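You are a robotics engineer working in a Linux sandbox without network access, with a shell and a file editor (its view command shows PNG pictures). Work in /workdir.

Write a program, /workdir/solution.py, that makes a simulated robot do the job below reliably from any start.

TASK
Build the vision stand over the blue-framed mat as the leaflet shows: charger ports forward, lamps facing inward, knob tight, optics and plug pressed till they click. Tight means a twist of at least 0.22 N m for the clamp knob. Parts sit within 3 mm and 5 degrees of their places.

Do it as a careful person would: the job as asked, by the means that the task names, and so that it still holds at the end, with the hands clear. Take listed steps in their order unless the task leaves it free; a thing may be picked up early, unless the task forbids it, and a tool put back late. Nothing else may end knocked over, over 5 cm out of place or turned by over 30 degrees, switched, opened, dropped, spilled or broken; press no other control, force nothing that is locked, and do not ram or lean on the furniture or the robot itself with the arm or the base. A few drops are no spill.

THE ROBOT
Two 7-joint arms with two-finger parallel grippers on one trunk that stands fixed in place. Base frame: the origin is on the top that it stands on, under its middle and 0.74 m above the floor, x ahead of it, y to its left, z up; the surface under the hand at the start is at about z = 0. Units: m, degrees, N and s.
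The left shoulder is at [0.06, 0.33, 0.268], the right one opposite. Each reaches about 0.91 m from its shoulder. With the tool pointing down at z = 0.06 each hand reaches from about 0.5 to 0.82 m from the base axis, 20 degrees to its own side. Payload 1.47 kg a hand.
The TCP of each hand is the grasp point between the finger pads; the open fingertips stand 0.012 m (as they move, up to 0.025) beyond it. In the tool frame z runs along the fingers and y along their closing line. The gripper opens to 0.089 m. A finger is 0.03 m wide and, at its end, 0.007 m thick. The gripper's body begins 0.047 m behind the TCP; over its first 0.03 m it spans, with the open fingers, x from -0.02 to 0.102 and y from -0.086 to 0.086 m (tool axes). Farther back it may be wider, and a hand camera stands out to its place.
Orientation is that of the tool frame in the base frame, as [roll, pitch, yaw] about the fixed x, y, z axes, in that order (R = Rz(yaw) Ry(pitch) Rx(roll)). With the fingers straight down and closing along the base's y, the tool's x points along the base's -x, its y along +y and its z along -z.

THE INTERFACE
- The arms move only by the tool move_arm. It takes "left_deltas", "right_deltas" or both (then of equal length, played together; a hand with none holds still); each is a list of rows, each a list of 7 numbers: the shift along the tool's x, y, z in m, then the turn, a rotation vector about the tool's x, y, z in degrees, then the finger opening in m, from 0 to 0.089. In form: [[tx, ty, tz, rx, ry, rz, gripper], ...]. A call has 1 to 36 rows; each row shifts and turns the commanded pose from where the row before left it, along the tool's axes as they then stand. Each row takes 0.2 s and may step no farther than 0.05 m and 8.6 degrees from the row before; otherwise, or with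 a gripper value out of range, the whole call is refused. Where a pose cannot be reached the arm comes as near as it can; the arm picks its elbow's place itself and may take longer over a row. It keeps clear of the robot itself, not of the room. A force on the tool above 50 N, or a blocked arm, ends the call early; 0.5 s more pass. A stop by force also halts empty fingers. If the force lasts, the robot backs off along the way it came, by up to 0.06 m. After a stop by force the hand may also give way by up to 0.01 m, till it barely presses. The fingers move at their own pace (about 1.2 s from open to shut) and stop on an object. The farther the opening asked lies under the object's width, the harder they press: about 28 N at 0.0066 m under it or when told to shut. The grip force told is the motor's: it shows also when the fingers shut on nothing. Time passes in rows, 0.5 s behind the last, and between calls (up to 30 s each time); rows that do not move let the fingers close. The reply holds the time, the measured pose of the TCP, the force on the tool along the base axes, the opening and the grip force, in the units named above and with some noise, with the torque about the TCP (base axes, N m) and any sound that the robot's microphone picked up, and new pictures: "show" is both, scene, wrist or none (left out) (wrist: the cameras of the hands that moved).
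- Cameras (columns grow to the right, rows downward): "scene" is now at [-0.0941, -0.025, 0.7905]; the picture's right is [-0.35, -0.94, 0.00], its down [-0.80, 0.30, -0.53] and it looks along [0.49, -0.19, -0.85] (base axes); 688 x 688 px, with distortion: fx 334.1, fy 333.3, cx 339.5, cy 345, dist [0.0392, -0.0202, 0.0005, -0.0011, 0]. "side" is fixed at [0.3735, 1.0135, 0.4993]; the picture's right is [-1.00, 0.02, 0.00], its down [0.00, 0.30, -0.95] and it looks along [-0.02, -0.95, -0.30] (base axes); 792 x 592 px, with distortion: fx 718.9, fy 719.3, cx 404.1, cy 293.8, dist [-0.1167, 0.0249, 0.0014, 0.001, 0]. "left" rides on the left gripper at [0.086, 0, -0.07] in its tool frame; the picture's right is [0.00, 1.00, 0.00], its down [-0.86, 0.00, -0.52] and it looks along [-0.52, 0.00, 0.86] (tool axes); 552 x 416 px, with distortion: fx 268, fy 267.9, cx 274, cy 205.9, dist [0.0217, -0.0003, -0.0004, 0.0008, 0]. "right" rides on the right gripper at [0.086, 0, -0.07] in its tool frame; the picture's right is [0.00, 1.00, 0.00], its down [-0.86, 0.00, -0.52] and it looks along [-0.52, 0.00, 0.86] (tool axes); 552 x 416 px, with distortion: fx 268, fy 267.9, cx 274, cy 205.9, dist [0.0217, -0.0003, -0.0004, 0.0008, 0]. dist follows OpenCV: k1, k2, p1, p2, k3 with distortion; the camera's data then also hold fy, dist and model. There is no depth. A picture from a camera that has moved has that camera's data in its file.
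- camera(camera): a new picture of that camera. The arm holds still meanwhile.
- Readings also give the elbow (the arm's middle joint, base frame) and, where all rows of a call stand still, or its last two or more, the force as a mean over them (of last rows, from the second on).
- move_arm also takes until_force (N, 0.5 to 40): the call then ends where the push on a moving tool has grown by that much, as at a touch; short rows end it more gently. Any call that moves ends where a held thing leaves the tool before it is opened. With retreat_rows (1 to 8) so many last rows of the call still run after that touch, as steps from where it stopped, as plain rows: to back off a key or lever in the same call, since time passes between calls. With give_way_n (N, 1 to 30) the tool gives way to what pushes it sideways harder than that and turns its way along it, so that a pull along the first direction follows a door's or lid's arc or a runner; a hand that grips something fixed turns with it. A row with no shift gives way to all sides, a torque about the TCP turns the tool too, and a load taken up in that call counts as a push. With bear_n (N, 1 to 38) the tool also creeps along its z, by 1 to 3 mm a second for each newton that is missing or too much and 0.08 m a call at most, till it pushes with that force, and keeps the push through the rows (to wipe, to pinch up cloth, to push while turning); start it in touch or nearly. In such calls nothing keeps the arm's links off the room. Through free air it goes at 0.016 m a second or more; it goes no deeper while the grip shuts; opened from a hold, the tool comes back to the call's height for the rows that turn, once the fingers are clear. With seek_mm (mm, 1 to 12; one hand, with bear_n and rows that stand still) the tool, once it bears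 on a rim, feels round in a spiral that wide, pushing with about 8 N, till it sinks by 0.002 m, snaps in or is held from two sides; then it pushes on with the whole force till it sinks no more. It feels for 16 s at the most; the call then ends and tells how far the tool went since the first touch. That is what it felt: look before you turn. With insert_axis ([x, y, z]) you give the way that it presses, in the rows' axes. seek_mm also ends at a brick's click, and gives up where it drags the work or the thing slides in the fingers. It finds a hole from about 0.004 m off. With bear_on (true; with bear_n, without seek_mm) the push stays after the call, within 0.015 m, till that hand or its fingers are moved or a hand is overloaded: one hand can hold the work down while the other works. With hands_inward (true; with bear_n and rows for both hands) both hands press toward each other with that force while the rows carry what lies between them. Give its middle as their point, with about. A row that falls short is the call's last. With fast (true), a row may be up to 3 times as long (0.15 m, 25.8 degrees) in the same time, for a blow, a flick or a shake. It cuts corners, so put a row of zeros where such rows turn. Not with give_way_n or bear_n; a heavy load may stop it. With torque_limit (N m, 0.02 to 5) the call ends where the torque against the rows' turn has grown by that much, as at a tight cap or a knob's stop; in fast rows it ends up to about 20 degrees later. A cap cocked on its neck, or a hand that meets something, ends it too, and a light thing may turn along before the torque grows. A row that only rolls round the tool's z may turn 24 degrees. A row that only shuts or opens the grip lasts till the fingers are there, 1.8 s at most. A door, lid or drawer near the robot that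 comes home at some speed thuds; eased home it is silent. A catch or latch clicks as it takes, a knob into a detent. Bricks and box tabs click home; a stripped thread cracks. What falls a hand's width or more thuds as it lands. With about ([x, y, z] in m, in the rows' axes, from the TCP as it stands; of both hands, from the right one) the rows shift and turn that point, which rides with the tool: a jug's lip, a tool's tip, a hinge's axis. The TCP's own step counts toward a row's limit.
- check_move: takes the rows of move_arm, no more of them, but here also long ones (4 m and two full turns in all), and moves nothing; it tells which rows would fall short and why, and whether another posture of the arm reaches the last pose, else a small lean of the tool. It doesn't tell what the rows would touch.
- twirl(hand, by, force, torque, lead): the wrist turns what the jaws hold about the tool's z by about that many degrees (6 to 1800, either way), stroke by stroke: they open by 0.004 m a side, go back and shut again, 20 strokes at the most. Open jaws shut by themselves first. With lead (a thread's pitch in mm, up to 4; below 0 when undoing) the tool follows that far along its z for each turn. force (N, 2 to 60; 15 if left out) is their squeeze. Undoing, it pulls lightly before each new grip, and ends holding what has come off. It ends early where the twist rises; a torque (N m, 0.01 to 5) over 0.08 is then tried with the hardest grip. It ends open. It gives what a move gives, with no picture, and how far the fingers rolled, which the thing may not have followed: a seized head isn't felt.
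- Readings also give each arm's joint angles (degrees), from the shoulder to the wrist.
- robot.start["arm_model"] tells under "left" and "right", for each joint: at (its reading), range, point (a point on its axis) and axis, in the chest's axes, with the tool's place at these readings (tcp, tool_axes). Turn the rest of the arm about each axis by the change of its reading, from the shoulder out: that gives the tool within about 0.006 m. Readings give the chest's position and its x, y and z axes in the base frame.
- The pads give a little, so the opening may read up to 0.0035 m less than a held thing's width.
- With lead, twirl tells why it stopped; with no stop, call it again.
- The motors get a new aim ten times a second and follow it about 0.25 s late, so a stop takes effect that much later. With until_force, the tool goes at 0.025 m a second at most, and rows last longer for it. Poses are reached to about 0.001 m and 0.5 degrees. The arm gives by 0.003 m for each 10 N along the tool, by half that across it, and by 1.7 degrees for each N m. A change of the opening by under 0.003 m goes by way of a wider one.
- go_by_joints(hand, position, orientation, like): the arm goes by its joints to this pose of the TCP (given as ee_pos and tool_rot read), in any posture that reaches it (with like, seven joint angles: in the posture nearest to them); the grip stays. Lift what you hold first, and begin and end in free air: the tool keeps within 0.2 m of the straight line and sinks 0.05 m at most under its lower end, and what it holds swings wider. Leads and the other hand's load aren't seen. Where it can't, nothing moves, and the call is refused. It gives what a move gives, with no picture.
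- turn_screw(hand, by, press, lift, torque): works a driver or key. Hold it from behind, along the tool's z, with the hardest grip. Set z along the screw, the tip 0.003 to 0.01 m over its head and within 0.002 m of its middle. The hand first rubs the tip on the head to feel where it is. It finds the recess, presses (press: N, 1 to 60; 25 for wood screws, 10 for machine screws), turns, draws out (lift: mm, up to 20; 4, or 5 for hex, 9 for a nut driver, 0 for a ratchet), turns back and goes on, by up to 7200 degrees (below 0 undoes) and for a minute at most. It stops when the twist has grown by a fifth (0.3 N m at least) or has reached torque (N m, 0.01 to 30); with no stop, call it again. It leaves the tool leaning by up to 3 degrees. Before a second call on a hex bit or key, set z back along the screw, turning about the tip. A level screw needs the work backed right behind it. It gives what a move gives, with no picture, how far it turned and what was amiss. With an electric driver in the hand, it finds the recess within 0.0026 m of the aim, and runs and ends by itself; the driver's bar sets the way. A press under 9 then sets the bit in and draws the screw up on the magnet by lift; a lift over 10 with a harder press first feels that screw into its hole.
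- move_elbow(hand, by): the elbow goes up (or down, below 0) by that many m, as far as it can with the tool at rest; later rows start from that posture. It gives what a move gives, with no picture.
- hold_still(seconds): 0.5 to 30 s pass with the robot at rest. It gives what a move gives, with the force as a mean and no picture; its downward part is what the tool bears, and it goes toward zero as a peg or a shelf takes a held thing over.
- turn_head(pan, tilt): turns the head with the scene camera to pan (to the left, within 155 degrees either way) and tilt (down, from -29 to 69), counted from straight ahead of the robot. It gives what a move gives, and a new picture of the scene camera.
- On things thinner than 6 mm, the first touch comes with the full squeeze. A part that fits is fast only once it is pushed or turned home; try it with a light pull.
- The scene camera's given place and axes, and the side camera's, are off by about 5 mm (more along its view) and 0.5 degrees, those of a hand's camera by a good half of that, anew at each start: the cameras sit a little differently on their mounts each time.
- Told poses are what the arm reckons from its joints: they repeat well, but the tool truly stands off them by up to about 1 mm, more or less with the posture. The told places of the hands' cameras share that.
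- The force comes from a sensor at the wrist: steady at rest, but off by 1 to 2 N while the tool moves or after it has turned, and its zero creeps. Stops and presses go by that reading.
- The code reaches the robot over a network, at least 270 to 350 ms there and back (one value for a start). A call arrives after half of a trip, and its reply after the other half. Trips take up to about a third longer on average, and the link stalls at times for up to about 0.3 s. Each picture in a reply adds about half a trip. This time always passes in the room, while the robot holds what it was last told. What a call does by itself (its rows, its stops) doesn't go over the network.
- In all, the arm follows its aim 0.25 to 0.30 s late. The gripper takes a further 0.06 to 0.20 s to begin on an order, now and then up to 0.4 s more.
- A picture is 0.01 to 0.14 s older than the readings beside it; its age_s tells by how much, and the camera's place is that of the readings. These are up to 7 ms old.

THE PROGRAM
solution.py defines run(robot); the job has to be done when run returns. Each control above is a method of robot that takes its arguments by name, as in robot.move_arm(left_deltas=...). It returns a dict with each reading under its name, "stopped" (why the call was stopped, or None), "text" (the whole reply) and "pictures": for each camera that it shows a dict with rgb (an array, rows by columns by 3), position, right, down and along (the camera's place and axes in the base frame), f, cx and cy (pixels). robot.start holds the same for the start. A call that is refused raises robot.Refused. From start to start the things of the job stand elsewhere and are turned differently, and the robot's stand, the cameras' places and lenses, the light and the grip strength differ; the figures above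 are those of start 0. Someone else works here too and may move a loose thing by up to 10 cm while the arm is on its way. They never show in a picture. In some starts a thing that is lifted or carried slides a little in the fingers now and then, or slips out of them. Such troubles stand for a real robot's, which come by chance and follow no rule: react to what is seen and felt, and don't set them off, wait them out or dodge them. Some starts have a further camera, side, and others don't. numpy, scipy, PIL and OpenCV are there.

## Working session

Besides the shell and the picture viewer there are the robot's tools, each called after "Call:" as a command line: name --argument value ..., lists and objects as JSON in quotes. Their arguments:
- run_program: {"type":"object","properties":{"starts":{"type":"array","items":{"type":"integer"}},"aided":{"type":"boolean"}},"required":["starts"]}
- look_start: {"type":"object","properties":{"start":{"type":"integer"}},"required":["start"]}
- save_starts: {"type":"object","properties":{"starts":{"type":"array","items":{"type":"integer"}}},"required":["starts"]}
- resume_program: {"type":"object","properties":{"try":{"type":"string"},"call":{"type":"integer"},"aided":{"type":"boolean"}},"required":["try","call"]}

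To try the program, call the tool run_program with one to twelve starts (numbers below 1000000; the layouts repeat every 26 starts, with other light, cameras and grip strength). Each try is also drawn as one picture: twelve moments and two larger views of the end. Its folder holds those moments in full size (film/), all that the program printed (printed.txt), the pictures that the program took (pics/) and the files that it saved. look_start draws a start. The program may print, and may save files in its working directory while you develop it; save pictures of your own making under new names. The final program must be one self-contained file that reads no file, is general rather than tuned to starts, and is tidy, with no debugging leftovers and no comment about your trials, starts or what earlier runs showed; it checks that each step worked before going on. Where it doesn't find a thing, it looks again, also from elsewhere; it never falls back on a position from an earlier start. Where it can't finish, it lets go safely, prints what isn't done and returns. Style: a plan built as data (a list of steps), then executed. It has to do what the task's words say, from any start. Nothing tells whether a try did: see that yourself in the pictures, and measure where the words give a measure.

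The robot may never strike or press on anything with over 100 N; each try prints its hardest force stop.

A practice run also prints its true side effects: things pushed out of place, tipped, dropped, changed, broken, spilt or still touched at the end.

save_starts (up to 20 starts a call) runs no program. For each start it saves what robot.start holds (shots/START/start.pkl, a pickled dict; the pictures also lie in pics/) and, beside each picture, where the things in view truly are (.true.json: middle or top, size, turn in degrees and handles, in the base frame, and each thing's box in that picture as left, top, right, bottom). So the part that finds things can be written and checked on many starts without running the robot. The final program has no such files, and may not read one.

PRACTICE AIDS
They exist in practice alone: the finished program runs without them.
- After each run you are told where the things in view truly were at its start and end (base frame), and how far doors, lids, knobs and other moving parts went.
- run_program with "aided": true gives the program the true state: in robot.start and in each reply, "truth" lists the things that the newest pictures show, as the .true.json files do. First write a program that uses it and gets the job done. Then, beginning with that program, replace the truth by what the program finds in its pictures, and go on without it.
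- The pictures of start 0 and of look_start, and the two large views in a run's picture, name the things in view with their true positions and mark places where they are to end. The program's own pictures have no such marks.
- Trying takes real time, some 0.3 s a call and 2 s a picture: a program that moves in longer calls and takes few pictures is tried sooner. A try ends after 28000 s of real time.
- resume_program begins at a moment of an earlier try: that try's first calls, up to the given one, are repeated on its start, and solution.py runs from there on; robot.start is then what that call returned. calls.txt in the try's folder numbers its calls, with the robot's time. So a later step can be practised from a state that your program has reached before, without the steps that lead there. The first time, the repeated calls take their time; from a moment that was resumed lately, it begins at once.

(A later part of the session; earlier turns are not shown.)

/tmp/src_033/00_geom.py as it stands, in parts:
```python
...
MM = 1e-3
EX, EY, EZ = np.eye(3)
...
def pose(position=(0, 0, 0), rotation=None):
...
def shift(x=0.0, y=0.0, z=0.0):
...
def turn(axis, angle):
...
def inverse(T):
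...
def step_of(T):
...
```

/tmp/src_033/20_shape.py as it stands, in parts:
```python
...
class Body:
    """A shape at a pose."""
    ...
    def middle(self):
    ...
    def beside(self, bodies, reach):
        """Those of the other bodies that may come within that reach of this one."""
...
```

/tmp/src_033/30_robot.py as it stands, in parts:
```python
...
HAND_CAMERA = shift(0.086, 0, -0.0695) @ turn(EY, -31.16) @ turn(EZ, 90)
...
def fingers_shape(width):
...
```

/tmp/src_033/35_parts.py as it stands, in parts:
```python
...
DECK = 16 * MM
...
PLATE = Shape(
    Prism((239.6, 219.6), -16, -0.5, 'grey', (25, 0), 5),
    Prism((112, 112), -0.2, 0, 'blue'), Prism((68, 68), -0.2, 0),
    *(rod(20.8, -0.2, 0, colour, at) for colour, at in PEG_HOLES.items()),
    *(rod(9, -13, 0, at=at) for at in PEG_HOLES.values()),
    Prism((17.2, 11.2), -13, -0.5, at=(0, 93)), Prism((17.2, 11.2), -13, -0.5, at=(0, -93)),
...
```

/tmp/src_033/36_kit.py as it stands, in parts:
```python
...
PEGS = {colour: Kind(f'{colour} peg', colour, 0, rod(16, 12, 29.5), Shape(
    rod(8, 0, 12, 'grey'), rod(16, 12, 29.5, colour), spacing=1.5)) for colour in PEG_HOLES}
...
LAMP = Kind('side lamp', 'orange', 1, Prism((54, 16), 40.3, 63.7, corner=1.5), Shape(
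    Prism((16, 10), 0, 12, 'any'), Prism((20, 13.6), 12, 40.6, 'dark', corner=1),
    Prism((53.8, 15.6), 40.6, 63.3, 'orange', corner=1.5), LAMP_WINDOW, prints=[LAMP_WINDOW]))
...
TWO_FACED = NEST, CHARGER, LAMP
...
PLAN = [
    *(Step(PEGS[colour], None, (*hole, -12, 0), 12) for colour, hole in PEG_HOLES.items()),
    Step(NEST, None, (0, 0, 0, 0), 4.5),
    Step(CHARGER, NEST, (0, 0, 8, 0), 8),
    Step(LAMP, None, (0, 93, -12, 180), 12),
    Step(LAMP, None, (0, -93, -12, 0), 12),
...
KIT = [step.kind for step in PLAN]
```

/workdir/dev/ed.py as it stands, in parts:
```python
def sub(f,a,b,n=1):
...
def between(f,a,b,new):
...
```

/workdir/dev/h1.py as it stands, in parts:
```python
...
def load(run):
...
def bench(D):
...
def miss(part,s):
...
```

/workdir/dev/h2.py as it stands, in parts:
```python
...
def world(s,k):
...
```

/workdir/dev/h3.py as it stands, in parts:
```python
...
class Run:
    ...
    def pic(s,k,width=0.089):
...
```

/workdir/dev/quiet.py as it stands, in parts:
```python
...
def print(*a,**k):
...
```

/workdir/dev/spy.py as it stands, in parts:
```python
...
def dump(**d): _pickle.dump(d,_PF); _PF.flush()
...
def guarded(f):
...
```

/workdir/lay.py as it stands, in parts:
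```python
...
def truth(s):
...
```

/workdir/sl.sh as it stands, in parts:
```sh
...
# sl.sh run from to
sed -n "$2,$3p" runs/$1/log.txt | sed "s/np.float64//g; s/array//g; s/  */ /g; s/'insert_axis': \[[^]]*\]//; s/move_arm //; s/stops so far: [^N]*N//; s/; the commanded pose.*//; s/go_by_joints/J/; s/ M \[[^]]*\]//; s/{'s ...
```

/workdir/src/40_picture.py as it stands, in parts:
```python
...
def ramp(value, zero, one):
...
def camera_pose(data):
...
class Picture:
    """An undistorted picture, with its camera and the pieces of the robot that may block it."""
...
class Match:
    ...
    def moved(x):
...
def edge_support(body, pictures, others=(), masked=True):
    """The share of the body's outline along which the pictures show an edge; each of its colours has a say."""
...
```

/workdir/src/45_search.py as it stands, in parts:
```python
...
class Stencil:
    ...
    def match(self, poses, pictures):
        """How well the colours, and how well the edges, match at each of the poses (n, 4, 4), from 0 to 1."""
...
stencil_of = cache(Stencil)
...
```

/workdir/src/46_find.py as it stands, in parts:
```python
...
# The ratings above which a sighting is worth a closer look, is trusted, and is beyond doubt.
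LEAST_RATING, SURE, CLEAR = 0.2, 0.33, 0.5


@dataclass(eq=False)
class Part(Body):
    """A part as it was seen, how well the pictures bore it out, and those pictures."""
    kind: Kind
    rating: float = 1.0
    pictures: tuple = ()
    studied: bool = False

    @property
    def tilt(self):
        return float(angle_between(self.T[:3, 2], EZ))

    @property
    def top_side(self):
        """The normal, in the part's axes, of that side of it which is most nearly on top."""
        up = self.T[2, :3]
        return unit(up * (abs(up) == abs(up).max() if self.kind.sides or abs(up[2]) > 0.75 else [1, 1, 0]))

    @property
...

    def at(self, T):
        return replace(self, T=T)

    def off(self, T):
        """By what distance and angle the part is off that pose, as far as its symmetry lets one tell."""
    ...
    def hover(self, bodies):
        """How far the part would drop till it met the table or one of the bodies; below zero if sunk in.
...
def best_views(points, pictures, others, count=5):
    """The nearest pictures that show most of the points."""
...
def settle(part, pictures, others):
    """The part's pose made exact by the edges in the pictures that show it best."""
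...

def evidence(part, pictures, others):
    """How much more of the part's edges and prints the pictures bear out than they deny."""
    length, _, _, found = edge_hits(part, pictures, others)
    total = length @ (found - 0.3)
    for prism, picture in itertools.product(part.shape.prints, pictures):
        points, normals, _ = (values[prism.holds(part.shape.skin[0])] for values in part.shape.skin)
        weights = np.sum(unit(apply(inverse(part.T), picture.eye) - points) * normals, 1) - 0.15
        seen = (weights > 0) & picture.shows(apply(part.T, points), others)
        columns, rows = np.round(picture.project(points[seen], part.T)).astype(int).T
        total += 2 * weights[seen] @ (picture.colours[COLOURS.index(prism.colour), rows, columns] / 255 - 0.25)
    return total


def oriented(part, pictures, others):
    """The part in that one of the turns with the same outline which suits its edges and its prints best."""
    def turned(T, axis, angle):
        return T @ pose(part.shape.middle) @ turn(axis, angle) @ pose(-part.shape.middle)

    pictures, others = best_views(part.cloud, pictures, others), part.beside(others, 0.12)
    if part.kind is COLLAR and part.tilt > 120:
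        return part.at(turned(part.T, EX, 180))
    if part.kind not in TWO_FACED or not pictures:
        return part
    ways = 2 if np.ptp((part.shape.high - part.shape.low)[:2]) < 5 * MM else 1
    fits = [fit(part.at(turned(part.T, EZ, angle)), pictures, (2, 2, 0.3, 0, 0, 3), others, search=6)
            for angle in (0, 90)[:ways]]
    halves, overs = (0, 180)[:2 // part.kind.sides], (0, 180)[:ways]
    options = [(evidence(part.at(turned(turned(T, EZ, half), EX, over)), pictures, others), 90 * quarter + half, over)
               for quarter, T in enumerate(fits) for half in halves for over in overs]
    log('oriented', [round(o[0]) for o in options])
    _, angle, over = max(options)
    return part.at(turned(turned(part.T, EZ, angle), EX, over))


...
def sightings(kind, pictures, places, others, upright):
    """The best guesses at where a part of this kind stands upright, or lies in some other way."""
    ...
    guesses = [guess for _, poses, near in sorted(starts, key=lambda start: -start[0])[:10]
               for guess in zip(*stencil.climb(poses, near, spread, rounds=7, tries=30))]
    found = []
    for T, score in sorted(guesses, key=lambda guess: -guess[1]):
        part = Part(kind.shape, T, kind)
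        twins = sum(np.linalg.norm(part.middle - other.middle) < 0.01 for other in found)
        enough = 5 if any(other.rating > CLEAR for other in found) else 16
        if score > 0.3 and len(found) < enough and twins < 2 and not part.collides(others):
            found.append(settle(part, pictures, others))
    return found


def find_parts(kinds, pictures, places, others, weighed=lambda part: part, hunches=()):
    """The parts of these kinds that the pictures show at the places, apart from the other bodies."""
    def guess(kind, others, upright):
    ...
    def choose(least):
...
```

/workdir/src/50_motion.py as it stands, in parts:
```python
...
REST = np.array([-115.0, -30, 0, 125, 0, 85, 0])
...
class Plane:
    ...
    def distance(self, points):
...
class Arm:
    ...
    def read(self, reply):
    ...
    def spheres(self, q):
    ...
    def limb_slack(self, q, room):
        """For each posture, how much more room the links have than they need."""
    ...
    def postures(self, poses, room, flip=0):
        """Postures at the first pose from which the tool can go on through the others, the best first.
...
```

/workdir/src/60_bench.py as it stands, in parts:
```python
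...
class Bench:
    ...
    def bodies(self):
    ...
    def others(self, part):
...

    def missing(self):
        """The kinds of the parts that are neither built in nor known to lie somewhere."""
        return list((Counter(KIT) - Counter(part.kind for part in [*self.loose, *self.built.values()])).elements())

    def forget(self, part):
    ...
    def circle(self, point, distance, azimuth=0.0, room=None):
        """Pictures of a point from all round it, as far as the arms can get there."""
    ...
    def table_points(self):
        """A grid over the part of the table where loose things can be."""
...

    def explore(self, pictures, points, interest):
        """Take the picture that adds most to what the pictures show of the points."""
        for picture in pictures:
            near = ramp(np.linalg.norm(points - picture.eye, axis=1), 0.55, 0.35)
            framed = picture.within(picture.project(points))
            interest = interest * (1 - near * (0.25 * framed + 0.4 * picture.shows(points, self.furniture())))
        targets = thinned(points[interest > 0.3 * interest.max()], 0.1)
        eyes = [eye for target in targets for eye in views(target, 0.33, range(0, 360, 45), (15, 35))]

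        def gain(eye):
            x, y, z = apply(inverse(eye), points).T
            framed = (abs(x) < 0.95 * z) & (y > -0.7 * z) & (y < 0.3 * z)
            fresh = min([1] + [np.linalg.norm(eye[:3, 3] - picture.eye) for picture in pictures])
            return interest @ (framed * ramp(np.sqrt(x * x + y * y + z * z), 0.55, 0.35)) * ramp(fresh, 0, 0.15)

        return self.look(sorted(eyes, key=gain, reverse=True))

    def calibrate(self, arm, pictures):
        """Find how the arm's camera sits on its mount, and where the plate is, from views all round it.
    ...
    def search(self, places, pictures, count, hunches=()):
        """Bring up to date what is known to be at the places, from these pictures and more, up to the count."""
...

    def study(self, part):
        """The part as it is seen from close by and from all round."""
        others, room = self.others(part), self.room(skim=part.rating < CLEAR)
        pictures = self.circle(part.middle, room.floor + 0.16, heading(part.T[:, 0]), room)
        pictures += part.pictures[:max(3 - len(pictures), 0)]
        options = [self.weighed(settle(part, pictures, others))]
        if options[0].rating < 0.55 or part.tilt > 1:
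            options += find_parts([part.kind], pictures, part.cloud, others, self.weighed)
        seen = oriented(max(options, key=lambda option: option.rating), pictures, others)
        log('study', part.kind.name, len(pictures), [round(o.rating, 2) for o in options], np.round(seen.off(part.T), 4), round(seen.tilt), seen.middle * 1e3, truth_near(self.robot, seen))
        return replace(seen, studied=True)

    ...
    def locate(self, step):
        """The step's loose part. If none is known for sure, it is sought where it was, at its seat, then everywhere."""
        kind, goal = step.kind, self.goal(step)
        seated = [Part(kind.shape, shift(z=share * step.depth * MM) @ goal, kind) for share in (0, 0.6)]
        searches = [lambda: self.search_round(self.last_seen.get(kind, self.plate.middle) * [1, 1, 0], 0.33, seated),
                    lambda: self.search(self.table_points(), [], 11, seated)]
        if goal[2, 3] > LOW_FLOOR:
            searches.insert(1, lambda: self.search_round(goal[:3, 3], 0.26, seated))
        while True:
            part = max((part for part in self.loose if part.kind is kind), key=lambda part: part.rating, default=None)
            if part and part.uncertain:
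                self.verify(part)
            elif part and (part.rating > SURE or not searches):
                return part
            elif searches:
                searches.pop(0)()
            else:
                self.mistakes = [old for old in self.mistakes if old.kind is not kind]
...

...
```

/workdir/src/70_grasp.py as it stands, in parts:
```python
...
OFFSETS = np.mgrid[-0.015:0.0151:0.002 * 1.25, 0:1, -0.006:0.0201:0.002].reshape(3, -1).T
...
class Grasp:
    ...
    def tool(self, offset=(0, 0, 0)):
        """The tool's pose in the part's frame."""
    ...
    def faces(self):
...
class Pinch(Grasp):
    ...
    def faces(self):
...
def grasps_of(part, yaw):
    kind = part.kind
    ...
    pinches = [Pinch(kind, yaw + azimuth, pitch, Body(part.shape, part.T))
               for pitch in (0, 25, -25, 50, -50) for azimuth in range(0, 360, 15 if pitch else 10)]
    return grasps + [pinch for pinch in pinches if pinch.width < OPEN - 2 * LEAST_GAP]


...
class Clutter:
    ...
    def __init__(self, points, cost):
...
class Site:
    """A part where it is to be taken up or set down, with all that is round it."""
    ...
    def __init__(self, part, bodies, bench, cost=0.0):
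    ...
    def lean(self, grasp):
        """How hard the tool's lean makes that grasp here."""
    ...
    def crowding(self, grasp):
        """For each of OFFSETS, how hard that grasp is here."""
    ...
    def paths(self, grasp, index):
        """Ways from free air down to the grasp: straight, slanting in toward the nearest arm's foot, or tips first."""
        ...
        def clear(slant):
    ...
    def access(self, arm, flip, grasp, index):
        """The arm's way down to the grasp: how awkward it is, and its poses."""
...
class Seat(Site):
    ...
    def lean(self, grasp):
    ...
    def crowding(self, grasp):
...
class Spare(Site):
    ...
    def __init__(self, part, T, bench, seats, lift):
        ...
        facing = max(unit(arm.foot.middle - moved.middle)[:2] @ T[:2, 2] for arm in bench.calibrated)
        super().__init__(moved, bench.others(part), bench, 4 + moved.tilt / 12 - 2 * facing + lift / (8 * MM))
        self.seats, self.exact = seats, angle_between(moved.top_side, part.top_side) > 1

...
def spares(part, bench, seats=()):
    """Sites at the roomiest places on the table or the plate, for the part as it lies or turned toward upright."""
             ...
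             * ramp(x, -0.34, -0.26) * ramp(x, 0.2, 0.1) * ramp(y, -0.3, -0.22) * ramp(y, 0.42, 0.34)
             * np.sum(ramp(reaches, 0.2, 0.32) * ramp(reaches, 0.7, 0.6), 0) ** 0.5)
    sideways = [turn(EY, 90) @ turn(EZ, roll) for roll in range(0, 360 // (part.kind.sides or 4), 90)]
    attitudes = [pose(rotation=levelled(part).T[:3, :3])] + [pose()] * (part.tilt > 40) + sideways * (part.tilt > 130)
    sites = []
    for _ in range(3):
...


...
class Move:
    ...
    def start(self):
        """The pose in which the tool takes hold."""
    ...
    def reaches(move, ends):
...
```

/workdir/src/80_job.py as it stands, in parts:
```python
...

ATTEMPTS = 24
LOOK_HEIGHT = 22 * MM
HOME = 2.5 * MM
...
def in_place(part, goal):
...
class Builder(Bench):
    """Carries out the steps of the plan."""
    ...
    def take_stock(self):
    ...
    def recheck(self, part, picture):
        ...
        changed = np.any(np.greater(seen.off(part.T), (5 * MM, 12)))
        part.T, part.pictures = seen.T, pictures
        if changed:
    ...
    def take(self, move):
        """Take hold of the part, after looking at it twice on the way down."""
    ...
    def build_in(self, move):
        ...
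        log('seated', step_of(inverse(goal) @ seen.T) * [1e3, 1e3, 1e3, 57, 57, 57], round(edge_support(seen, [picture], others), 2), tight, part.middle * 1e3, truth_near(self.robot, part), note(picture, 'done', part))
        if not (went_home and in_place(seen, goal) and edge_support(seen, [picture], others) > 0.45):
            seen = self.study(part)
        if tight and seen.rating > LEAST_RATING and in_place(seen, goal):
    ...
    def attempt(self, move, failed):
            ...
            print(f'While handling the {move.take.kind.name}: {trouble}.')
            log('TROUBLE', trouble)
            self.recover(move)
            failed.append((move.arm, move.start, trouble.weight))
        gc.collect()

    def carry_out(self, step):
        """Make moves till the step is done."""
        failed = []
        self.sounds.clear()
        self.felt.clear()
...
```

```bash
cd /workdir && cat dev/rs.py; python3 - <<'E'
exec(open('dev/ed.py').read())
# facing: keep how decisive the verdict was
sub('src/46_find.py',"""LEAST_RATING, SURE, CLEAR = 0.2, 0.33, 0.5
""","""LEAST_RATING, SURE, CLEAR = 0.2, 0.33, 0.5
# The lead in evidence that settles which way round a part is.
DECISIVE = 45
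""")
sub('src/46_find.py',"""    studied: bool = False

""","""    studied: bool = False
    lead: float = 0.0  # How much more evidence there is for this way round than for any other.

""")
sub('src/46_find.py',"""    def at(self, T):
""","""    @property
    def ambiguous(self):
        """Whether it is still open which way the part faces."""
        return self.kind in TWO_FACED and self.lead < DECISIVE

    def at(self, T):
""")
sub('src/46_find.py',"""    _, angle, over = max(options)
    return part.at(turned(turned(part.T, EZ, angle), EX, over))
""","""    (best, angle, over), (second, _, _) = heapq.nlargest(2, options)
    if best - second < min(part.lead, DECISIVE):
        return part
    return replace(part, T=turned(turned(part.T, EZ, angle), EX, over), lead=best - second)
""")
sub('src/80_job.py',"part.T, part.pictures = seen.T, pictures","part.T, part.lead, part.pictures = seen.T, seen.lead, pictures")
sub('src/80_job.py',"        if not (went_home and in_place(seen, goal)","        if part.ambiguous or not (went_home and in_place(seen, goal)")
# cocked parts
sub('src/60_bench.py',"""        seated = [Part(kind.shape, shift(z=share * step.depth * MM) @ goal, kind) for share in (0, 0.6)]
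""","""        seated = self.hunches(step)
""")
sub('src/60_bench.py',"""        kind, goal = step.kind, self.goal(step)
        seated = self.hunches(step)
""","""        kind, goal, seated = step.kind, self.goal(step), self.hunches(step)
""")
sub('src/60_bench.py',"""    def missing(self):
""","""    def hunches(self, step):
        \"\"\"The ways in which the step's part may sit at its seat: home, or stuck on the way in, straight or cocked.\"\"\"
        goal = self.goal(step)
        leans = [pose()] + [turn(axis, angle) for axis in (EX, EY) for angle in (-22, -9, 9, 22)]
        poses = [goal] + [shift(z=0.6 * step.depth * MM) @ goal @ lean for lean in leans]
        return [Part(step.kind.shape, T, step.kind) for T in poses]

    def missing(self):
""")
sub('src/60_bench.py',"""    def study(self, part):
""","""    def study(self, part, hunches=()):
""")
sub('src/60_bench.py',"find_parts([part.kind], pictures, part.cloud, others, self.weighed)","find_parts([part.kind], pictures, part.cloud, others, self.weighed, hunches)")
sub('src/80_job.py',"seen = self.study(part)","seen = self.study(part, self.hunches(step))")
E
cat > /tmp/a.py <<'E'
exec(open('dev/h3.py').read())
log=print
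R=Run('037_start139',(0.285,-0.055)); B=R.B
ps=[R.pic(k) for k in sorted(R.files) if k<100]
t0=time.time(); B.search(B.table_points(),ps,0); print(time.time()-t0)
for p in B.loose: print(p.kind.name,np.round(miss(p,139),1),round(p.rating,2))
import lay
print([t for t in lay.truth(9) if 'lamp' in t['name']])
pickle.dump(dict(loose=[(p.kind.name,p.T,p.rating) for p in B.loose],things=B.things),open('/tmp/w139.pkl','wb'))
E
sed 's/037_start139/037_start155/; s/(0.285,-0.055)/(0.335,-0.105)/; s/139/155/g; s/truth(9)/truth(25)/' /tmp/a.py > /tmp/b.py
export OMP_NUM_THREADS=1 OPENBLAS_NUM_THREADS=1; python3 /tmp/b.py > /tmp/b.out & python3 /tmp/a.py | grep -v "^found"; wait; grep -v "^found" /tmp/b.out | head -22
```

```text
import pickle
def restore(robot,run,nbuilt):
    """Builder as it was in an earlier run at the resumed call"""
    robot.start.setdefault('arm_model',pickle.load(open('/workdir/shots/%d/start.pkl'%(int(run.split('start')[1])%26),'rb'))['arm_model'])
    B=Builder(robot); fh=open('/workdir/runs/'+run+'/p.pks','rb'); pics=[]; A={a.name:a for a in B.arms}
    while True:
        try: d=pickle.load(fh)
        except Exception: break
        if 'rgb' in d:
            if len(pics)<18:
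                p=Picture.__new__(Picture); p.__dict__.update({k:v for k,v in d.items() if k not in('error','tool')}); p.mount=A[d['hand']].mount; p.fingers=Body(fingers_shape(round(d['width'],3)),d['tool']); pics.append(p)
        elif 'plate' in d: B.plate=Body(PLATE,d['plate']); A[d['hand']].mount.error=d['error']; B.calibrated.append(A[d['hand']])
    for st in PLAN[:nbuilt]: B.built[st]=Part(st.kind.shape,B.goal(st),st.kind)
    B.loose=find_parts(B.missing(),pics,B.table_points(),[B.plate]+B.furniture())
    B.active=max(B.arms,key=lambda a:abs(a.q-REST).max())
    for a in B.arms: a.opening=a.width; a.waiting=a.spheres(REST)[0]
    return B
calibrated left 4 0.18566223164260234 [-0.95  0.66 -1.44 -2.82  1.77  1.4 ]
left [6, 8, 12, 14] True [-0.95  0.66 -1.44 -2.82  1.77  1.4 ] [285.23 -55.43  15.97]
calibrated right 4 0.1921496931636545 [-0.81  1.76 -0.82 -1.24  1.98  1.85]
right [23, 26, 29, 31] True [-0.81  1.76 -0.82 -1.24  1.98  1.85] [286.22 -55.48  16.02]
36.32992601394653
clamp knob [1.5 0.  0. ] 0.73
clamp collar [1.1 0.  0. ] 0.72
column [ 1.3  0.  -0.6] 0.7
part nest [ 0.7  0.  -0.2] 0.67
charger [ 0.3  0.  -0.2] 0.66
lens [2.1 0.  0. ] 0.65
radio plug [0.9 0.  0. ] 0.64
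ring light [1.6 0.  0. ] 0.64
black peg [1.7 0.  0. ] 0.62
camera [1.7 0.  0. ] 0.62
red peg [0.9 0.  0. ] 0.61
green peg [0.8 0.  0. ] 0.61
camera arm [1.1 0.  0.1] 0.59
purple pin [0 0 0] 0.56
side lamp [ 0.7  0.8 -0.2] 0.54
yellow peg [ 1.8 11.5  0. ] 0.49
side lamp [6.1 5.7 0. ] 0.21
[{'name': 'side lamp', 'centre': [0.216, 0.211, 0.021], 'size': [0.016, 0.054, 0.064], 'yaw': -179.0, 'tilt': 64, 'foot_top_z': [-0.017, 0.059], 'box': [467, 466, 487, 525]}, {'name': 'side lamp', 'centre': [0.133, 0.022, 0.032], 'size': [0.016, 0.054, 0.064], 'yaw': -140.0, 'tilt': 0, 'foot_top_z': [0.0, 0.064], 'box': [529, 355, 570, 413]}, {'name': 'clamp collar', 'centre': [0.508, 0.239, 0.005], 'size': [0.026, 0.026, 0.01], 'yaw': -71.0, 'tilt': 0, 'foot_top_z': [0.0, 0.01], 'box': [178, 484, 206, 509]}, {'name': 'clamp knob', 'centre': [0.44, 0.133, 0.011], 'size': [0.034, 0.034, 0.022], 'yaw': 67.0, 'tilt': 0, 'foot_top_z': [0.0, 0.022], 'box': [266, 421, 298, 453]}]
calibrated left 4 0.19271180889892925 [ 1.25 -0.24 -3.54 -0.83  2.95  0.82]
left [6, 8, 11, 13] True [ 1.25 -0.24 -3.54 -0.83  2.95  0.82] [ 335.5  -104.07   15.91]
calibrated right 4 0.21903928713069465 [ 0.75  2.44 -2.59 -2.97  3.32  0.47]
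right [24, 26, 30, 32] True [ 0.75  2.44 -2.59 -2.97  3.32  0.47] [ 335.67 -104.65   15.95]
73.92474150657654
part nest [ 0.6  0.  -0.2] 0.73
column [1.2 0.  0.8] 0.71
camera [1.3 0.  0. ] 0.7
clamp collar [1.1 0.  0. ] 0.69
clamp knob [1.8 0.  0. ] 0.66
ring light [0.9 0.  0. ] 0.64
charger [ 0.7  0.  -0. ] 0.64
purple pin [0 0 0] 0.62
side lamp [2.1 0.  0.8] 0.57
radio plug [1.5 0.  0. ] 0.57
lens [1. 0. 0.] 0.56
side lamp [ 0.9  0.  -1.2] 0.52
yellow peg [1.1 0.  0. ] 0.52
camera arm [ 1.6  0.  -0.5] 0.52
red peg [1.3 4.2 0. ] 0.63
green peg [1.5 0.  0. ] 0.5
black peg [ 1.2 -0.8  0. ] 0.35  File "<stdin>", line 15
    ""","""    @property
        ^^^^^^^^^^^^^^^^
SyntaxError: invalid syntax. Perhaps you forgot a comma?
```

```bash
cd /workdir && python3 - <<'E'
exec(open('dev/ed.py').read())
sub('src/46_find.py','''LEAST_RATING, SURE, CLEAR = 0.2, 0.33, 0.5
''','''LEAST_RATING, SURE, CLEAR = 0.2, 0.33, 0.5
# The lead in evidence that settles which way round a part is.
DECISIVE = 45
''')
sub('src/46_find.py','''    studied: bool = False

''','''    studied: bool = False
    lead: float = 0.0  # How much more evidence there is for this way round than for any other.

''')
sub('src/46_find.py','''    def at(self, T):
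''','''    @property
    def ambiguous(self):
        """Whether it is still open which way the part faces."""
        return self.kind in TWO_FACED and self.lead < DECISIVE

    def at(self, T):
''')
sub('src/46_find.py','''    _, angle, over = max(options)
    return part.at(turned(turned(part.T, EZ, angle), EX, over))
''','''    (best, angle, over), (second, _, _) = heapq.nlargest(2, options)
    if best - second < min(part.lead, DECISIVE):
        return part
    return replace(part, T=turned(turned(part.T, EZ, angle), EX, over), lead=best - second)
''')
sub('src/80_job.py',"part.T, part.pictures = seen.T, pictures","part.T, part.lead, part.pictures = seen.T, seen.lead, pictures")
sub('src/80_job.py',"        if not (went_home and in_place(seen, goal)","        if part.ambiguous or not (went_home and in_place(seen, goal)")
sub('src/60_bench.py','''        kind, goal = step.kind, self.goal(step)
        seated = [Part(kind.shape, shift(z=share * step.depth * MM) @ goal, kind) for share in (0, 0.6)]
''','''        kind, goal, seated = step.kind, self.goal(step), self.hunches(step)
''')
sub('src/60_bench.py','''    def missing(self):
''','''    def hunches(self, step):
        """The ways in which the step's part may sit at its seat: home, or stuck on the way in, straight or cocked."""
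        goal = self.goal(step)
        leans = [pose()] + [turn(axis, angle) for axis in (EX, EY) for angle in (-22, -9, 9, 22)]
        poses = [goal] + [shift(z=0.6 * step.depth * MM) @ goal @ lean for lean in leans]
        return [Part(step.kind.shape, T, step.kind) for T in poses]

    def missing(self):
''')
sub('src/60_bench.py','''    def study(self, part):
''','''    def study(self, part, hunches=()):
''')
sub('src/60_bench.py',"find_parts([part.kind], pictures, part.cloud, others, self.weighed)","find_parts([part.kind], pictures, part.cloud, others, self.weighed, hunches)")
sub('src/80_job.py',"seen = self.study(part)","seen = self.study(part, self.hunches(step))")
E
cat > /tmp/a.py <<'E'
exec(open('dev/h3.py').read())
R=Run('037_start139',(0.285,-0.055)); B=R.B
w=pickle.load(open('/tmp/w139.pkl','rb')); K={k.name:k for k in KIT}
n,T,r=w['loose'][-1]; part=Part(LAMP.shape,T,LAMP); others=B.bodies()
def show(tag,s,ps):
    o=s.beside(others,0.12); ps=best_views(s.cloud,ps,others)
    print(tag,len(ps),s.middle*1e3,round(s.tilt),'r',round(s.rating,2),'edge',round(edge_support(s,ps,o),2),'col',round(stencil_of(s.shape).match(s.T[None],ps)[0][0],2),'hover',round(s.hover(o)*1e3,1),'sunk',[round(-b.distance(s.cloud).min()*1e3,1) for b in s.beside(o,0)])
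for ids in ([637,639,641,643,650],[687,689,691,694]):
    ps=[R.pic(k) for k in ids]; show('settle',settle(part,ps,others),ps)
    for f in find_parts([LAMP],ps,part.cloud,others): show('find',f,ps); good=f if ids[0]==637 else good
for a,b in ((0,100),(414,449),(483,520),(554,589),(599,635)):
    ps=[R.pic(k) for k in sorted(R.files) if a<=k<=b]; show('true->%d'%a,settle(good,ps,others),ps)
    for f in find_parts([LAMP],ps,part.cloud,others): show('   find',f,ps)
E
cat > /tmp/b.py <<'E'
exec(open('dev/h3.py').read())
R=Run('037_start155',(0.335,-0.105)); B=R.B
w=pickle.load(open('/tmp/w155.pkl','rb')); K={k.name:k for k in KIT}
B.loose=[Part(K[n].shape,T,K[n],1,(),True) for n,T,r in w['loose']]; B.things=w['things']
B.forget(next(p for p in B.loose if p.kind is PEGS['black']))
lamp=min((p for p in B.loose if p.kind is LAMP),key=lambda p:p.middle[0]); B.forget(lamp)
ids=sorted(R.files)[-8:]; ps=[R.pic(k) for k in ids]
peg=find_parts([PEGS['black']],ps,np.array([[x,y,0] for x in np.arange(.04,.14,.02) for y in np.arange(.18,.28,.02)]),B.bodies())[0]
print(peg.middle*1e3,peg.tilt,peg.rating,peg.T[:3,2]); B.loose.append(peg); B.take_stock()
pickle.dump(peg.T,open('/tmp/peg155.pkl','wb'))
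S=Site(peg,B.others(peg),B)
for g in grasps_of(peg,0):
    if np.isfinite(S.lean(g)):
        c=S.crowding(g); i=c.argmin()
        if np.isfinite(c[i]):
            T=peg.T@g.tool(OFFSETS[i]); sl=[]
            for a in B.arms:
                q=a.chain.postures(T,7.0); sl.append(round(a.limb_slack(q,S.room).max()*1e3) if len(q) else None)
            print(type(g).__name__,round(g.azimuth),g.pitch,round(c[i],1),T[:3,2],'paths',len(S.paths(g,i)),sl,[round(S.access(a,f,g,i)[0],1) for a in B.arms for f in (0,1,-1)])
E
export OMP_NUM_THREADS=1 OPENBLAS_NUM_THREADS=1; python3 /tmp/b.py > /tmp/b.out 2>&1 & python3 /tmp/a.py; wait; sed 's/np.float64//g' /tmp/b.out | head -60
```

```text
left [6, 8, 12, 14] True [-0.95  0.66 -1.44 -2.82  1.77  1.4 ] [285.23 -55.43  15.97]
right [23, 26, 29, 31] True [-0.81  1.76 -0.82 -1.24  1.98  1.85] [286.22 -55.48  16.02]
settle 5 [217.43 210.38   8.13] 90 r 0.13 edge 0.2 col 0.46 hover 0.2 sunk [np.float64(-0.1)]
find 5 [216.46 210.74  20.25] 65 r 0.5 edge 0.75 col 0.45 hover -0.6 sunk [np.float64(-0.2)]
settle 4 [215.14 210.15  16.21] 72 r 0.16 edge 0.22 col 0.48 hover -0.3 sunk [np.float64(0.5)]
find 4 [216.9  210.24  20.46] 65 r 0.6 edge 0.81 col 0.55 hover -0.4 sunk [np.float64(-0.1)]
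true->0 5 [216.91 210.86  20.58] 64 r 0.47 edge 0.7 col 0.44 hover -0.4 sunk [np.float64(-0.3)]
   find 5 [217.02 210.81  20.67] 64 r 0.48 edge 0.7 col 0.44 hover -0.4 sunk [np.float64(-0.3)]
true->414 4 [217.14 210.32  21.1 ] 64 r 0.59 edge 0.73 col 0.66 hover 0.2 sunk [np.float64(-0.4)]
   find 4 [217.14 210.29  21.1 ] 65 r 0.59 edge 0.73 col 0.65 hover 0.2 sunk [np.float64(-0.3)]
true->483 5 [217.3  210.51  20.74] 64 r 0.55 edge 0.72 col 0.59 hover -0.4 sunk [np.float64(-0.0)]
   find 5 [218.59 210.48  18.58] 69 r 0.23 edge 0.33 col 0.49 hover 0.4 sunk [np.float64(0.0)]
true->554 5 [217.21 210.43  21.02] 64 r 0.59 edge 0.72 col 0.66 hover 0.1 sunk [np.float64(-0.5)]
   find 5 [219.   209.63  24.15] 57 r 0.26 edge 0.37 col 0.51 hover 2.1 sunk [np.float64(-1.0)]
true->599 5 [216.99 210.16  20.75] 64 r 0.58 edge 0.71 col 0.67 hover -0.2 sunk [np.float64(-0.2)]
   find 5 [216.95 210.14  20.61] 64 r 0.59 edge 0.71 col 0.67 hover -0.3 sunk [np.float64(-0.1)]
left [6, 8, 11, 13] True [ 1.25 -0.24 -3.54 -0.83  2.95  0.82] [ 335.5  -104.07   15.91]
right [24, 26, 30, 32] True [ 0.75  2.44 -2.59 -2.97  3.32  0.47] [ 335.67 -104.65   15.95]
[ 89.06 234.97   7.98] 90.00000000000001 0.5950311513226926 [-0.79  0.61 -0.  ]
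Grasp 345 -110 3.8 [-0.29  0.19 -0.94] paths 3 [-18, -18] [inf, inf, inf, inf, inf, inf]
Pinch 90 -25 4.1 [-0.    0.42 -0.91] paths 3 [-10, -10] [inf, inf, inf, inf, inf, inf]
Pinch 120 -25 4.9 [-0.21  0.37 -0.91] paths 3 [-13, -13] [inf, inf, inf, inf, inf, inf]
Pinch 255 50 5.4 [ 0.2   0.74 -0.64] paths 3 [-35, -35] [inf, inf, inf, inf, inf, inf]
Pinch 270 50 5.0 [ 0.    0.77 -0.64] paths 3 [-3, -3] [inf, inf, inf, inf, inf, inf]
Pinch 300 50 5.0 [-0.38  0.66 -0.64] paths 3 [-6, -6] [inf, inf, inf, inf, inf, inf]
```

```bash
cd /workdir && python3 - <<'E'
exec(open('dev/ed.py').read())
sub('src/70_grasp.py',"for pitch in (0, 25, -25, 50, -50) for","for pitch in (0, 25, -25, 38, -38, 50, -50) for")
sub('src/70_grasp.py',"""             * np.sum(ramp(reaches, 0.2, 0.32) * ramp(reaches, 0.7, 0.6), 0) ** 0.5)
""","""             * np.sum(ramp(reaches, 0.2, 0.32) * ramp(reaches, 0.7, 0.6), 0) ** 0.5
             * ramp(np.minimum(reaches.min(0), np.linalg.norm(places, axis=1)), 0.1, 0.25) ** 2)
""")
sub('src/46_find.py','''def evidence(part''','''def jiggled(part, pictures, others):
    """The best that a leaning part settles to, from its pose and from poses that lean a little otherwise."""
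    poses = [pose(part.middle) @ turn(axis, angle) @ pose(-part.middle) @ part.T
             for axis in part.T[:3, :3].T for angle in (-9, 9)]
    return max([part] + [settle(part.at(T), pictures, others) for T in poses], key=lambda option: option.rating)


def evidence(part''')
sub('src/46_find.py','''            found.append(settle(part, pictures, others))
    return found
''','''            found.append(settle(part, pictures, others))
    best = max(found, key=lambda part: part.rating, default=None)
    if best and not best.level and 0.1 < best.rating < 0.4:
        found.append(jiggled(best, pictures, others))
    return found
''')
E
cat >> /tmp/b.py <<'E'
log=print
for k in range(1):
    t0=time.time()
    try:
        peg.studied=True; m=B.choose(PLAN[0],[]); print(m.cost,m.arm.name,m.take.kind.name,type(m.take).__name__,m.take.pitch,m.target.part.middle,time.time()-t0)
    except Trouble as e: print(e)
E
export OMP_NUM_THREADS=1 OPENBLAS_NUM_THREADS=1; python3 /tmp/b.py > /tmp/b.out 2>&1 & python3 /tmp/a.py | grep find; wait; sed 's/np.float64//g' /tmp/b.out | tail -n +3| head -60
```

```text
find 5 [216.46 210.74  20.25] 65 r 0.5 edge 0.75 col 0.45 hover -0.6 sunk [np.float64(-0.2)]
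find 4 [216.9  210.24  20.46] 65 r 0.6 edge 0.81 col 0.55 hover -0.4 sunk [np.float64(-0.1)]
   find 5 [217.02 210.81  20.67] 64 r 0.48 edge 0.7 col 0.44 hover -0.4 sunk [np.float64(-0.3)]
   find 4 [217.14 210.29  21.1 ] 65 r 0.59 edge 0.73 col 0.65 hover 0.2 sunk [np.float64(-0.3)]
   find 5 [218.01 210.08  19.5 ] 68 r 0.25 edge 0.34 col 0.55 hover 1.3 sunk [np.float64(0.2)]
   find 5 [219.   209.63  24.15] 57 r 0.26 edge 0.37 col 0.51 hover 2.1 sunk [np.float64(-1.0)]
   find 5 [216.95 210.14  20.61] 64 r 0.59 edge 0.71 col 0.67 hover -0.3 sunk [np.float64(-0.1)]
[ 89.06 234.97   7.98] 90.00000000000001 0.5950311513226926 [-0.79  0.61 -0.  ]
Grasp 345 -110 3.8 [-0.29  0.19 -0.94] paths 3 [-18, -18] [inf, inf, inf, inf, inf, inf]
Pinch 90 -25 4.1 [-0.    0.42 -0.91] paths 3 [-10, -10] [inf, inf, inf, inf, inf, inf]
Pinch 120 -25 4.9 [-0.21  0.37 -0.91] paths 3 [-13, -13] [inf, inf, inf, inf, inf, inf]
Pinch 90 -38 4.5 [ 0.    0.62 -0.79] paths 3 [14, 14] [(2.2), inf, inf, (0.8), (4.0), (3.7)]
Pinch 255 50 5.4 [ 0.2   0.74 -0.64] paths 3 [-35, -35] [inf, inf, inf, inf, inf, inf]
Pinch 270 50 5.0 [ 0.    0.77 -0.64] paths 3 [-3, -3] [inf, inf, inf, inf, inf, inf]
Pinch 300 50 5.0 [-0.38  0.66 -0.64] paths 3 [-6, -6] [inf, inf, inf, inf, inf, inf]
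28.126004636337473 right black peg Pinch -38 [0.15 0.16 0.01] 11.07280969619751
```

```bash
cd /workdir && cat >> /tmp/a.py <<'E'
ps=[R.pic(k) for k in sorted(R.files) if 483<=k<=520]
for f in sightings(LAMP,ps,part.cloud,others,False): print(round(f.rating,2),step_of(inverse(good.T)@f.T)*[1e3,1e3,1e3,57,57,57],f.middle*1e3)
E
sed -i 's/^for a,b in ((0,100).*/for a,b in ():/' /tmp/a.py
cat > /tmp/c.py <<'E'
exec(open('dev/h2.py').read())
W=pickle.load(open('dev/worlds.pkl','rb'))
for s in sorted(W):
    out=[]
    for k,kind in ((0,PEGS['black']),(7,LAMP)):
        try: B=world(s,k)
        except StopIteration: continue
        B.take_stock(); p=next((p for p in B.loose if p.kind is kind),None)
        if p: out.append(list(dict.fromkeys(tuple(np.round(x.part.middle[:2]*100).astype(int).tolist()) for x in spares(p,B))))
    print(s,*out)
E
export OMP_NUM_THREADS=1 OPENBLAS_NUM_THREADS=1; python3 /tmp/c.py > /tmp/b.out 2>&1 & python3 /tmp/a.py | tail -n +7; wait; cat /tmp/b.out
```

```text
0.16 [ -2.73  -6.05  -2.11 -26.51  13.05 -86.2 ] [217.78 210.4    8.  ]
0.22 [  2.63 -10.75   1.93   2.73  -5.51   7.92] [228.9  212.47  21.22]
0.23 [  -1.39   -1.32   -0.86   -4.11    4.07 -115.68] [218.59 210.48  18.58]
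0.2 [ 42.41  19.28  81.47  76.61 -74.66 -62.59] [197.36 255.43  29.47]
0.19 [-21.37  10.09   2.19  11.32  25.21  -2.95] [212.92 205.89  26.94]
0.17 [ 43.28  16.89  81.42  71.47 -81.93 -70.2 ] [194.22 256.03  28.54]
0.22 [ 43.6    9.32  81.14  75.53 -75.66 -63.65] [206.51 256.    28.3 ]
0.23 [ 36.15  25.92  80.41  90.17 -34.04 -22.52] [215.13 259.52  23.84]
0.2 [-22.25  10.74   0.3   11.77  25.2   -3.06] [212.57 203.74  26.93]
0.19 [ 38.74  25.22  80.48  85.83 -52.03 -40.2 ] [206.71 255.94  28.7 ]
0.14 [  48.37   14.55  104.5   112.16 -112.92  -25.35] [200.7  265.3    8.16]
0.19 [  22.19    0.21   93.35   -0.13 -153.72    1.86] [216.22 244.34  26.75]
0.1 [  44.84   10.7    97.32 -113.4  -113.9    28.59] [206.3  257.47   7.93]
0.14 [  51.45   -1.12  111.39 -110.06 -103.09   10.31] [208.11 274.07   7.94]
0.14 [-0.72 -6.03  1.49  2.69 37.07 91.25] [210.6  212.39   8.04]
0.18 [  25.28    6.38  100.49    1.16 -153.55    7.56] [212.22 252.15  27.07]
0.25 [  -1.75   -1.19   -0.87   -3.26    2.65 -109.82] [218.01 210.08  19.5 ]
0 [(15, 14), (34, -46), (49, 6)] [(26, -44), (13, 14), (7, -16)]
1 [(41, -31), (26, -25), (44, 21)] [(0, 17), (41, -33), (0, -17)]
2 [(31, -48), (23, -58), (16, 4)] [(19, -54), (6, -16), (7, -56)]
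4 [(36, -36), (10, 14), (29, -48)] [(8, 14), (29, -48), (4, -16)]
5 [(13, 15), (46, -31), (28, -29)] [(11, 15), (46, -33), (20, -25)]
6 [(14, 15), (48, 11), (44, -9)] [(14, -15), (12, 15), (2, -17)]
7 [(12, -13), (42, -29), (26, -21)] [(12, -13), (-3, 17), (-2, -17)]
9 [(36, 23), (13, -15), (8, 15)] [(9, -15), (6, 15), (-3, -17)]
12 [(14, 14), (32, -36), (48, 16)] [(16, -14), (10, 16), (32, -36)]
14 [(19, -52), (17, -14), (17, 6)] [(23, -56), (9, -16), (15, 6)]
17 [(14, 14), (31, -34), (49, -34)] [(15, -14), (10, 16), (29, -36)]
20 [(19, -62), (31, -66), (19, -12)] [(15, -62), (13, -14), (3, -60)]
22 [(20, -56), (12, -14), (40, 4)] [(36, -56), (8, -16), (20, -56)]
```

```bash
cd /workdir && python3 - <<'E'
exec(open('dev/ed.py').read())
between('src/46_find.py','def jiggled','def evidence','''def rolled(part, pictures, others):
    """What a leaning part settles to from other turns about its own axis."""
    return [settle(part.at(part.T @ turn(EZ, angle)), pictures, others) for angle in range(22, 170, 22)]


''')
sub('src/46_find.py','''    if best and not best.level and 0.1 < best.rating < 0.4:
        found.append(jiggled(best, pictures, others))
''','''    if best and kind.sides and not best.level and 0.1 < best.rating < 0.4:
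        found += rolled(best, pictures, others)
''')
sub('src/70_grasp.py',"""             * ramp(np.minimum(reaches.min(0), np.linalg.norm(places, axis=1)), 0.1, 0.25) ** 2)
""","""             * bench.leeway(places))
""")
sub('src/70_grasp.py',"""0) ** 0.5
             * bench.leeway(places))""","""0) ** 0.5 * bench.leeway(places))""")
sub('src/70_grasp.py',"""        super().__init__(moved, bench.others(part), bench, 4 + moved.tilt / 12 - 2 * facing + lift / (8 * MM))
""","""        cost = 7 + moved.tilt / 12 + lift / (8 * MM) - 2 * facing - 3 * bench.leeway(moved.middle)
        super().__init__(moved, bench.others(part), bench, cost)
""")
sub('src/60_bench.py','''    def explore(self''','''    def leeway(self, places):
        """From 0 to 1, how well a part at the places stays within reach if it shifts toward the robot's feet."""
        feet = [arm.foot.T[:2, 3] for arm in self.arms] + [np.zeros(2)]
        return ramp(np.linalg.norm(places[..., None, :2] - feet, axis=-1).min(-1), 0.1, 0.26) ** 2

    def explore(self''')
sub('src/80_job.py',"ATTEMPTS = 24\n","ATTEMPTS, DEAD_ENDS = 24, 7\n")
sub('src/80_job.py','''        failed = []
        self.sounds.clear()''','''        failed, dead_ends = [], 0
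        self.sounds.clear()''')
sub('src/80_job.py','''                log('TROUBLE', trouble)
                continue
''','''                log('TROUBLE', trouble)
                if (dead_ends := dead_ends + 1) == DEAD_ENDS:
                    break
                continue
''')
E
sed -i 's/^for a,b in ():/for a,b in ((483,520),(554,589)):/' /tmp/a.py; sed -i '$d' /tmp/a.py
export OMP_NUM_THREADS=1 OPENBLAS_NUM_THREADS=1; python3 /tmp/b.py > /tmp/b.out 2>&1 & python3 /tmp/a.py | grep find; wait; tail -1 /tmp/b.out; grep -n "^PLATE" -A8 src/35_parts.py; grep -n "leeway" src/*.py; python3 dev/pl.py 037_start135 563 567;  awk '$2>1490 && $2<1600' runs/037_start135/calls.txt | tr '\n' ';' | sed 's/ s move_arm//g; s/ s go_by_joints/J/g'
```

```text
find 5 [216.46 210.74  20.25] 65 r 0.5 edge 0.75 col 0.45 hover -0.6 sunk [np.float64(-0.2)]
find 4 [216.9  210.24  20.46] 65 r 0.6 edge 0.81 col 0.55 hover -0.4 sunk [np.float64(-0.1)]
   find 5 [217.32 210.5   20.73] 64 r 0.55 edge 0.72 col 0.59 hover -0.4 sunk [np.float64(-0.0)]
   find 5 [217.24 210.41  21.08] 64 r 0.59 edge 0.73 col 0.66 hover 0.1 sunk [np.float64(-0.5)]
25.122661071664982 left black peg Pinch -38 [0.41 0.18 0.01] 11.173604249954224
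5:PLATE = Shape(
6-    Prism((239.6, 219.6), -16, -0.5, 'grey', (25, 0), 5),
7-    Prism((112, 112), -0.2, 0, 'blue'), Prism((68, 68), -0.2, 0),
8-    *(rod(20.8, -0.2, 0, colour, at) for colour, at in PEG_HOLES.items()),
9-    *(rod(9, -13, 0, at=at) for at in PEG_HOLES.values()),
10-    Prism((17.2, 11.2), -13, -0.5, at=(0, 93)), Prism((17.2, 11.2), -13, -0.5, at=(0, -93)),
11-    Prism((47.6, 53.6), -0.5, 41.5, 'dark', (113, 0)), Prism((31, 31), -0.5, 40, at=(113, 0)),
12-    Prism((34, 34), 39.5, 41.5, at=(113, 0)),
13-    rod(6, -0.5, 4.5, 'any', (18, 0)), rod(6, -0.5, 4.5, 'any', (-18, 0)), spacing=3)
src/50_motion.py:165:    def trace(self, q, poses, room, leeway=0.0):
src/50_motion.py:172:        return path[-1] if self.limb_slack(np.array(path), room).min() > -leeway else None
src/60_bench.py:130:    def leeway(self, places):
src/70_grasp.py:236:        cost = 7 + moved.tilt / 12 + lift / (8 * MM) - 2 * facing - 3 * bench.leeway(moved.middle)
src/70_grasp.py:258:             * np.sum(ramp(reaches, 0.2, 0.32) * ramp(reaches, 0.7, 0.6), 0) ** 0.5 * bench.leeway(places))
src/80_job.py:23:        def move_of(part, seats, leeway=0):
src/80_job.py:28:            tries = (seats, easy), (spares(part, self, seats), 30 + leeway), (seats, 25 + leeway)
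563l(41,-5,22) 567l(36,-7,28)
545 1493.5J;546 1494.6;547 1497.5J;548 1499.5J;549 1502.8J;550 1504.9J;551 1507.5J;552 1509.4;553 1511.8J;554 1514.5J;555 1517.5J;556 1520.5J;557 1522.3;558 1525.7J;559 1526.8;560 1530.6J;561 1532.5;562 1535.9J;563 1536.9;564 1540.3J;565 1542.9J;566 1544.0;567 1549.0J;568 1552.0J;569 1553.1;570 1573.0J;571 1575.2J;572 1576.3;573 1579.2J;574 1580.2;575 1586.2J;576 1587.3;577 1590.2J;578 1591.3;
```

```bash
cd /workdir && sed -i 's/def leeway(self, places)/def openness(self, places)/; s/bench\.leeway(/bench.openness(/' src/60_bench.py src/70_grasp.py && cat > dev/rs2.py <<'E'
import pickle, json, glob
def restore(robot,run,plate,nbuilt):
    robot.start.setdefault('arm_model',pickle.load(open('/workdir/shots/%d/start.pkl'%(int(run.split('start')[1])%26),'rb'))['arm_model'])
    B=Builder(robot); B.plate=Body(PLATE,shift(*plate,DECK)); A={a.name:a for a in B.arms}
    files={int(f.split('/')[-1].split('_')[0]):f for f in glob.glob(f'/workdir/runs/{run}/pics/*.json') if not f.split('/')[-1].startswith('000')}
    def pic(k):
        f=files[k]; d=json.load(open(f)); d['rgb']=cv2.imread(f[:-4]+'png')[...,::-1].copy()
        return Picture(d,A['left' if 'left' in f else 'right'].mount,fingers=Body(fingers_shape(0.089),camera_pose(d)@inverse(HAND_CAMERA)))
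    for a in B.arms: B.calibrate(a,[pic(k) for k in sorted(files) if k<40 and a.name in files[k]][:4]); B.calibrated.append(a)
    for st in PLAN[:nbuilt]: B.built[st]=Part(st.kind.shape,B.goal(st),st.kind)
    B.active=max(B.arms,key=lambda a:abs(a.q-REST).max())
    for a in B.arms: a.opening=a.width; a.waiting=a.spheres(REST)[0]
    return B
def _run(robot):
    B=restore(robot,*CASE); step=PLAN[CASE[2]]
    seen=B.study(Part(step.kind.shape,B.goal(step),step.kind),B.hunches(step)); print(seen.rating,seen.off(B.goal(step)),seen.lead)
    B.loose.append(seen); B.carry_out(step); print('built',step in B.built); B.circle(B.plate.middle,0.35)
run=guarded(_run)
E
echo "CASE=('037_start135',(0.335,-0.055),9)" > /tmp/case.py; ./mk.sh dev/spy.py dev/rs2.py /tmp/case.py; sed -n '700,790p' runs/037_start139/calls.txt | awk '{printf "%s%s:%.1f ", $1, ($4=="go_by_joints"?"J":""), $2-p; p=$2}'
```

```text
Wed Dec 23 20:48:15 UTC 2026
700:2131.0 701J:11.5 702J:2.2 703J:2.2 704J:2.3 705J:2.6 706:4.5 707:1.5 708:4.8 709:1.2 710:4.3 711:2.0 712:1.7 713:2.2 714J:2.4 715J:2.1 716J:2.0 717J:3.0 718:2.4 719:1.1 720:1.8 721:4.2 722:2.0 723:5.0 724J:3.6 725J:2.1 726J:3.7 727J:2.6 728J:2.5 729:2.7 730:1.2 731J:7.3 732:1.1 733J:3.8 734J:2.6 735J:2.6 736J:1.7 737J:2.9 738J:2.8 739J:3.1 740:1.9 741J:2.7 742:1.2 743J:3.0 744:1.2 745:4.4 746:1.1 747:4.3 748:2.0 749:1.5 750:2.6 751J:1.8 752:1.9 753:1.2 754:2.4 755:4.5 756:2.0 757:1.5 758:1.2 759:3.9 760J:2.5 761J:2.7 762J:3.4 763J:2.0 764J:2.7 765:2.6 766:1.7 767:1.1 768:5.6 769:2.2 770:1.7 771:2.2 772J:5.7 773:1.1 774:1.1 775:2.5 776:8.1 777:2.0 778:2.3 779:1.5 780:1.1 781:1.8 782J:7.8 783:2.3 784:1.2 785J:4.0 786J:3.5 787J:2.9 788J:2.8 789J:1.9 790J:3.0 
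```

Call:
resume_program --try "037_start135" --call 501

```text
start 135: the program ran to its end; ended at 1448 s after 43 calls; force stops 0; side effects: none; picture: runs/038_start135/film.png
truly, at the start (base frame, m): corner peg middle [0.226, 0.208, 0.008], turned -59.0 degrees; corner peg middle [0.258, 0.074, 0.008], turned -1.0 degrees; corner peg middle [0.166, -0.083, 0.015], turned 18.0 degrees; corner peg middle [0.171, 0.073, 0.015], turned 99.0 degrees; side lamp middle [0.303, 0.218, 0.015], turned -2.0 degrees; side lamp middle [0.225, -0.155, 0.032], turned 96.0 degrees; part nest middle [0.187, -0.284, 0.008], turned 87.0 degrees; demo charger middle [0.134, -0.192, 0.015], turned -111.0 degrees; column middle [0.363, -0.297, 0.085], turned 63.0 degrees; camera arm middle [0.434, -0.22, 0.01], turned -85.0 degrees; clamp collar middle [0.543, 0.274, 0.005], turned 177.0 degrees; clamp knob middle [0.462, 0.206, 0.011], turned -27.0 degrees; ring light middle [0.591, -0.344, 0.014], turned 151.0 degrees; lens middle [0.3, -0.215, 0.021], turned 165.0 degrees; camera middle [0.122, -0.017, 0.019], turned 118.0 degrees; radio plug middle [0.277, 0.214, 0.008], turned -7.0 degrees
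truly, at the end (base frame, m): corner peg middle [0.273, 0.007, 0.019], turned 23.0 degrees; corner peg middle [0.273, -0.117, 0.019], turned -49.0 degrees; corner peg middle [0.397, 0.007, 0.019], turned 90.0 degrees; corner peg middle [0.397, -0.117, 0.019], turned 41.0 degrees; side lamp middle [0.335, -0.148, 0.036], turned 90.0 degrees; side lamp middle [0.335, 0.038, 0.036], turned -90.0 degrees; part nest middle [0.335, -0.055, 0.024], turned 90.0 degrees; demo charger middle [0.336, -0.055, 0.039], turned -90.0 degrees; column middle [0.447, -0.055, 0.101], turned 0.0 degrees; camera arm middle [0.384, -0.055, 0.154], turned -90.0 degrees; clamp collar middle [0.543, 0.274, 0.005], turned 177.0 degrees; clamp knob middle [0.462, 0.206, 0.011], turned -27.0 degrees; ring light middle [0.591, -0.344, 0.014], turned 151.0 degrees; lens middle [0.3, -0.215, 0.021], turned 165.0 degrees; camera middle [0.122, -0.017, 0.019], turned 118.0 degrees; radio plug middle [0.277, 0.214, 0.008], turned -7.0 degrees
0.7297916939934629 (np.float64(0.00992622465558604), np.float64(20.244903611156086)) 0.0
built True
73 56 cpu 18 MB 241 21:02:32
```

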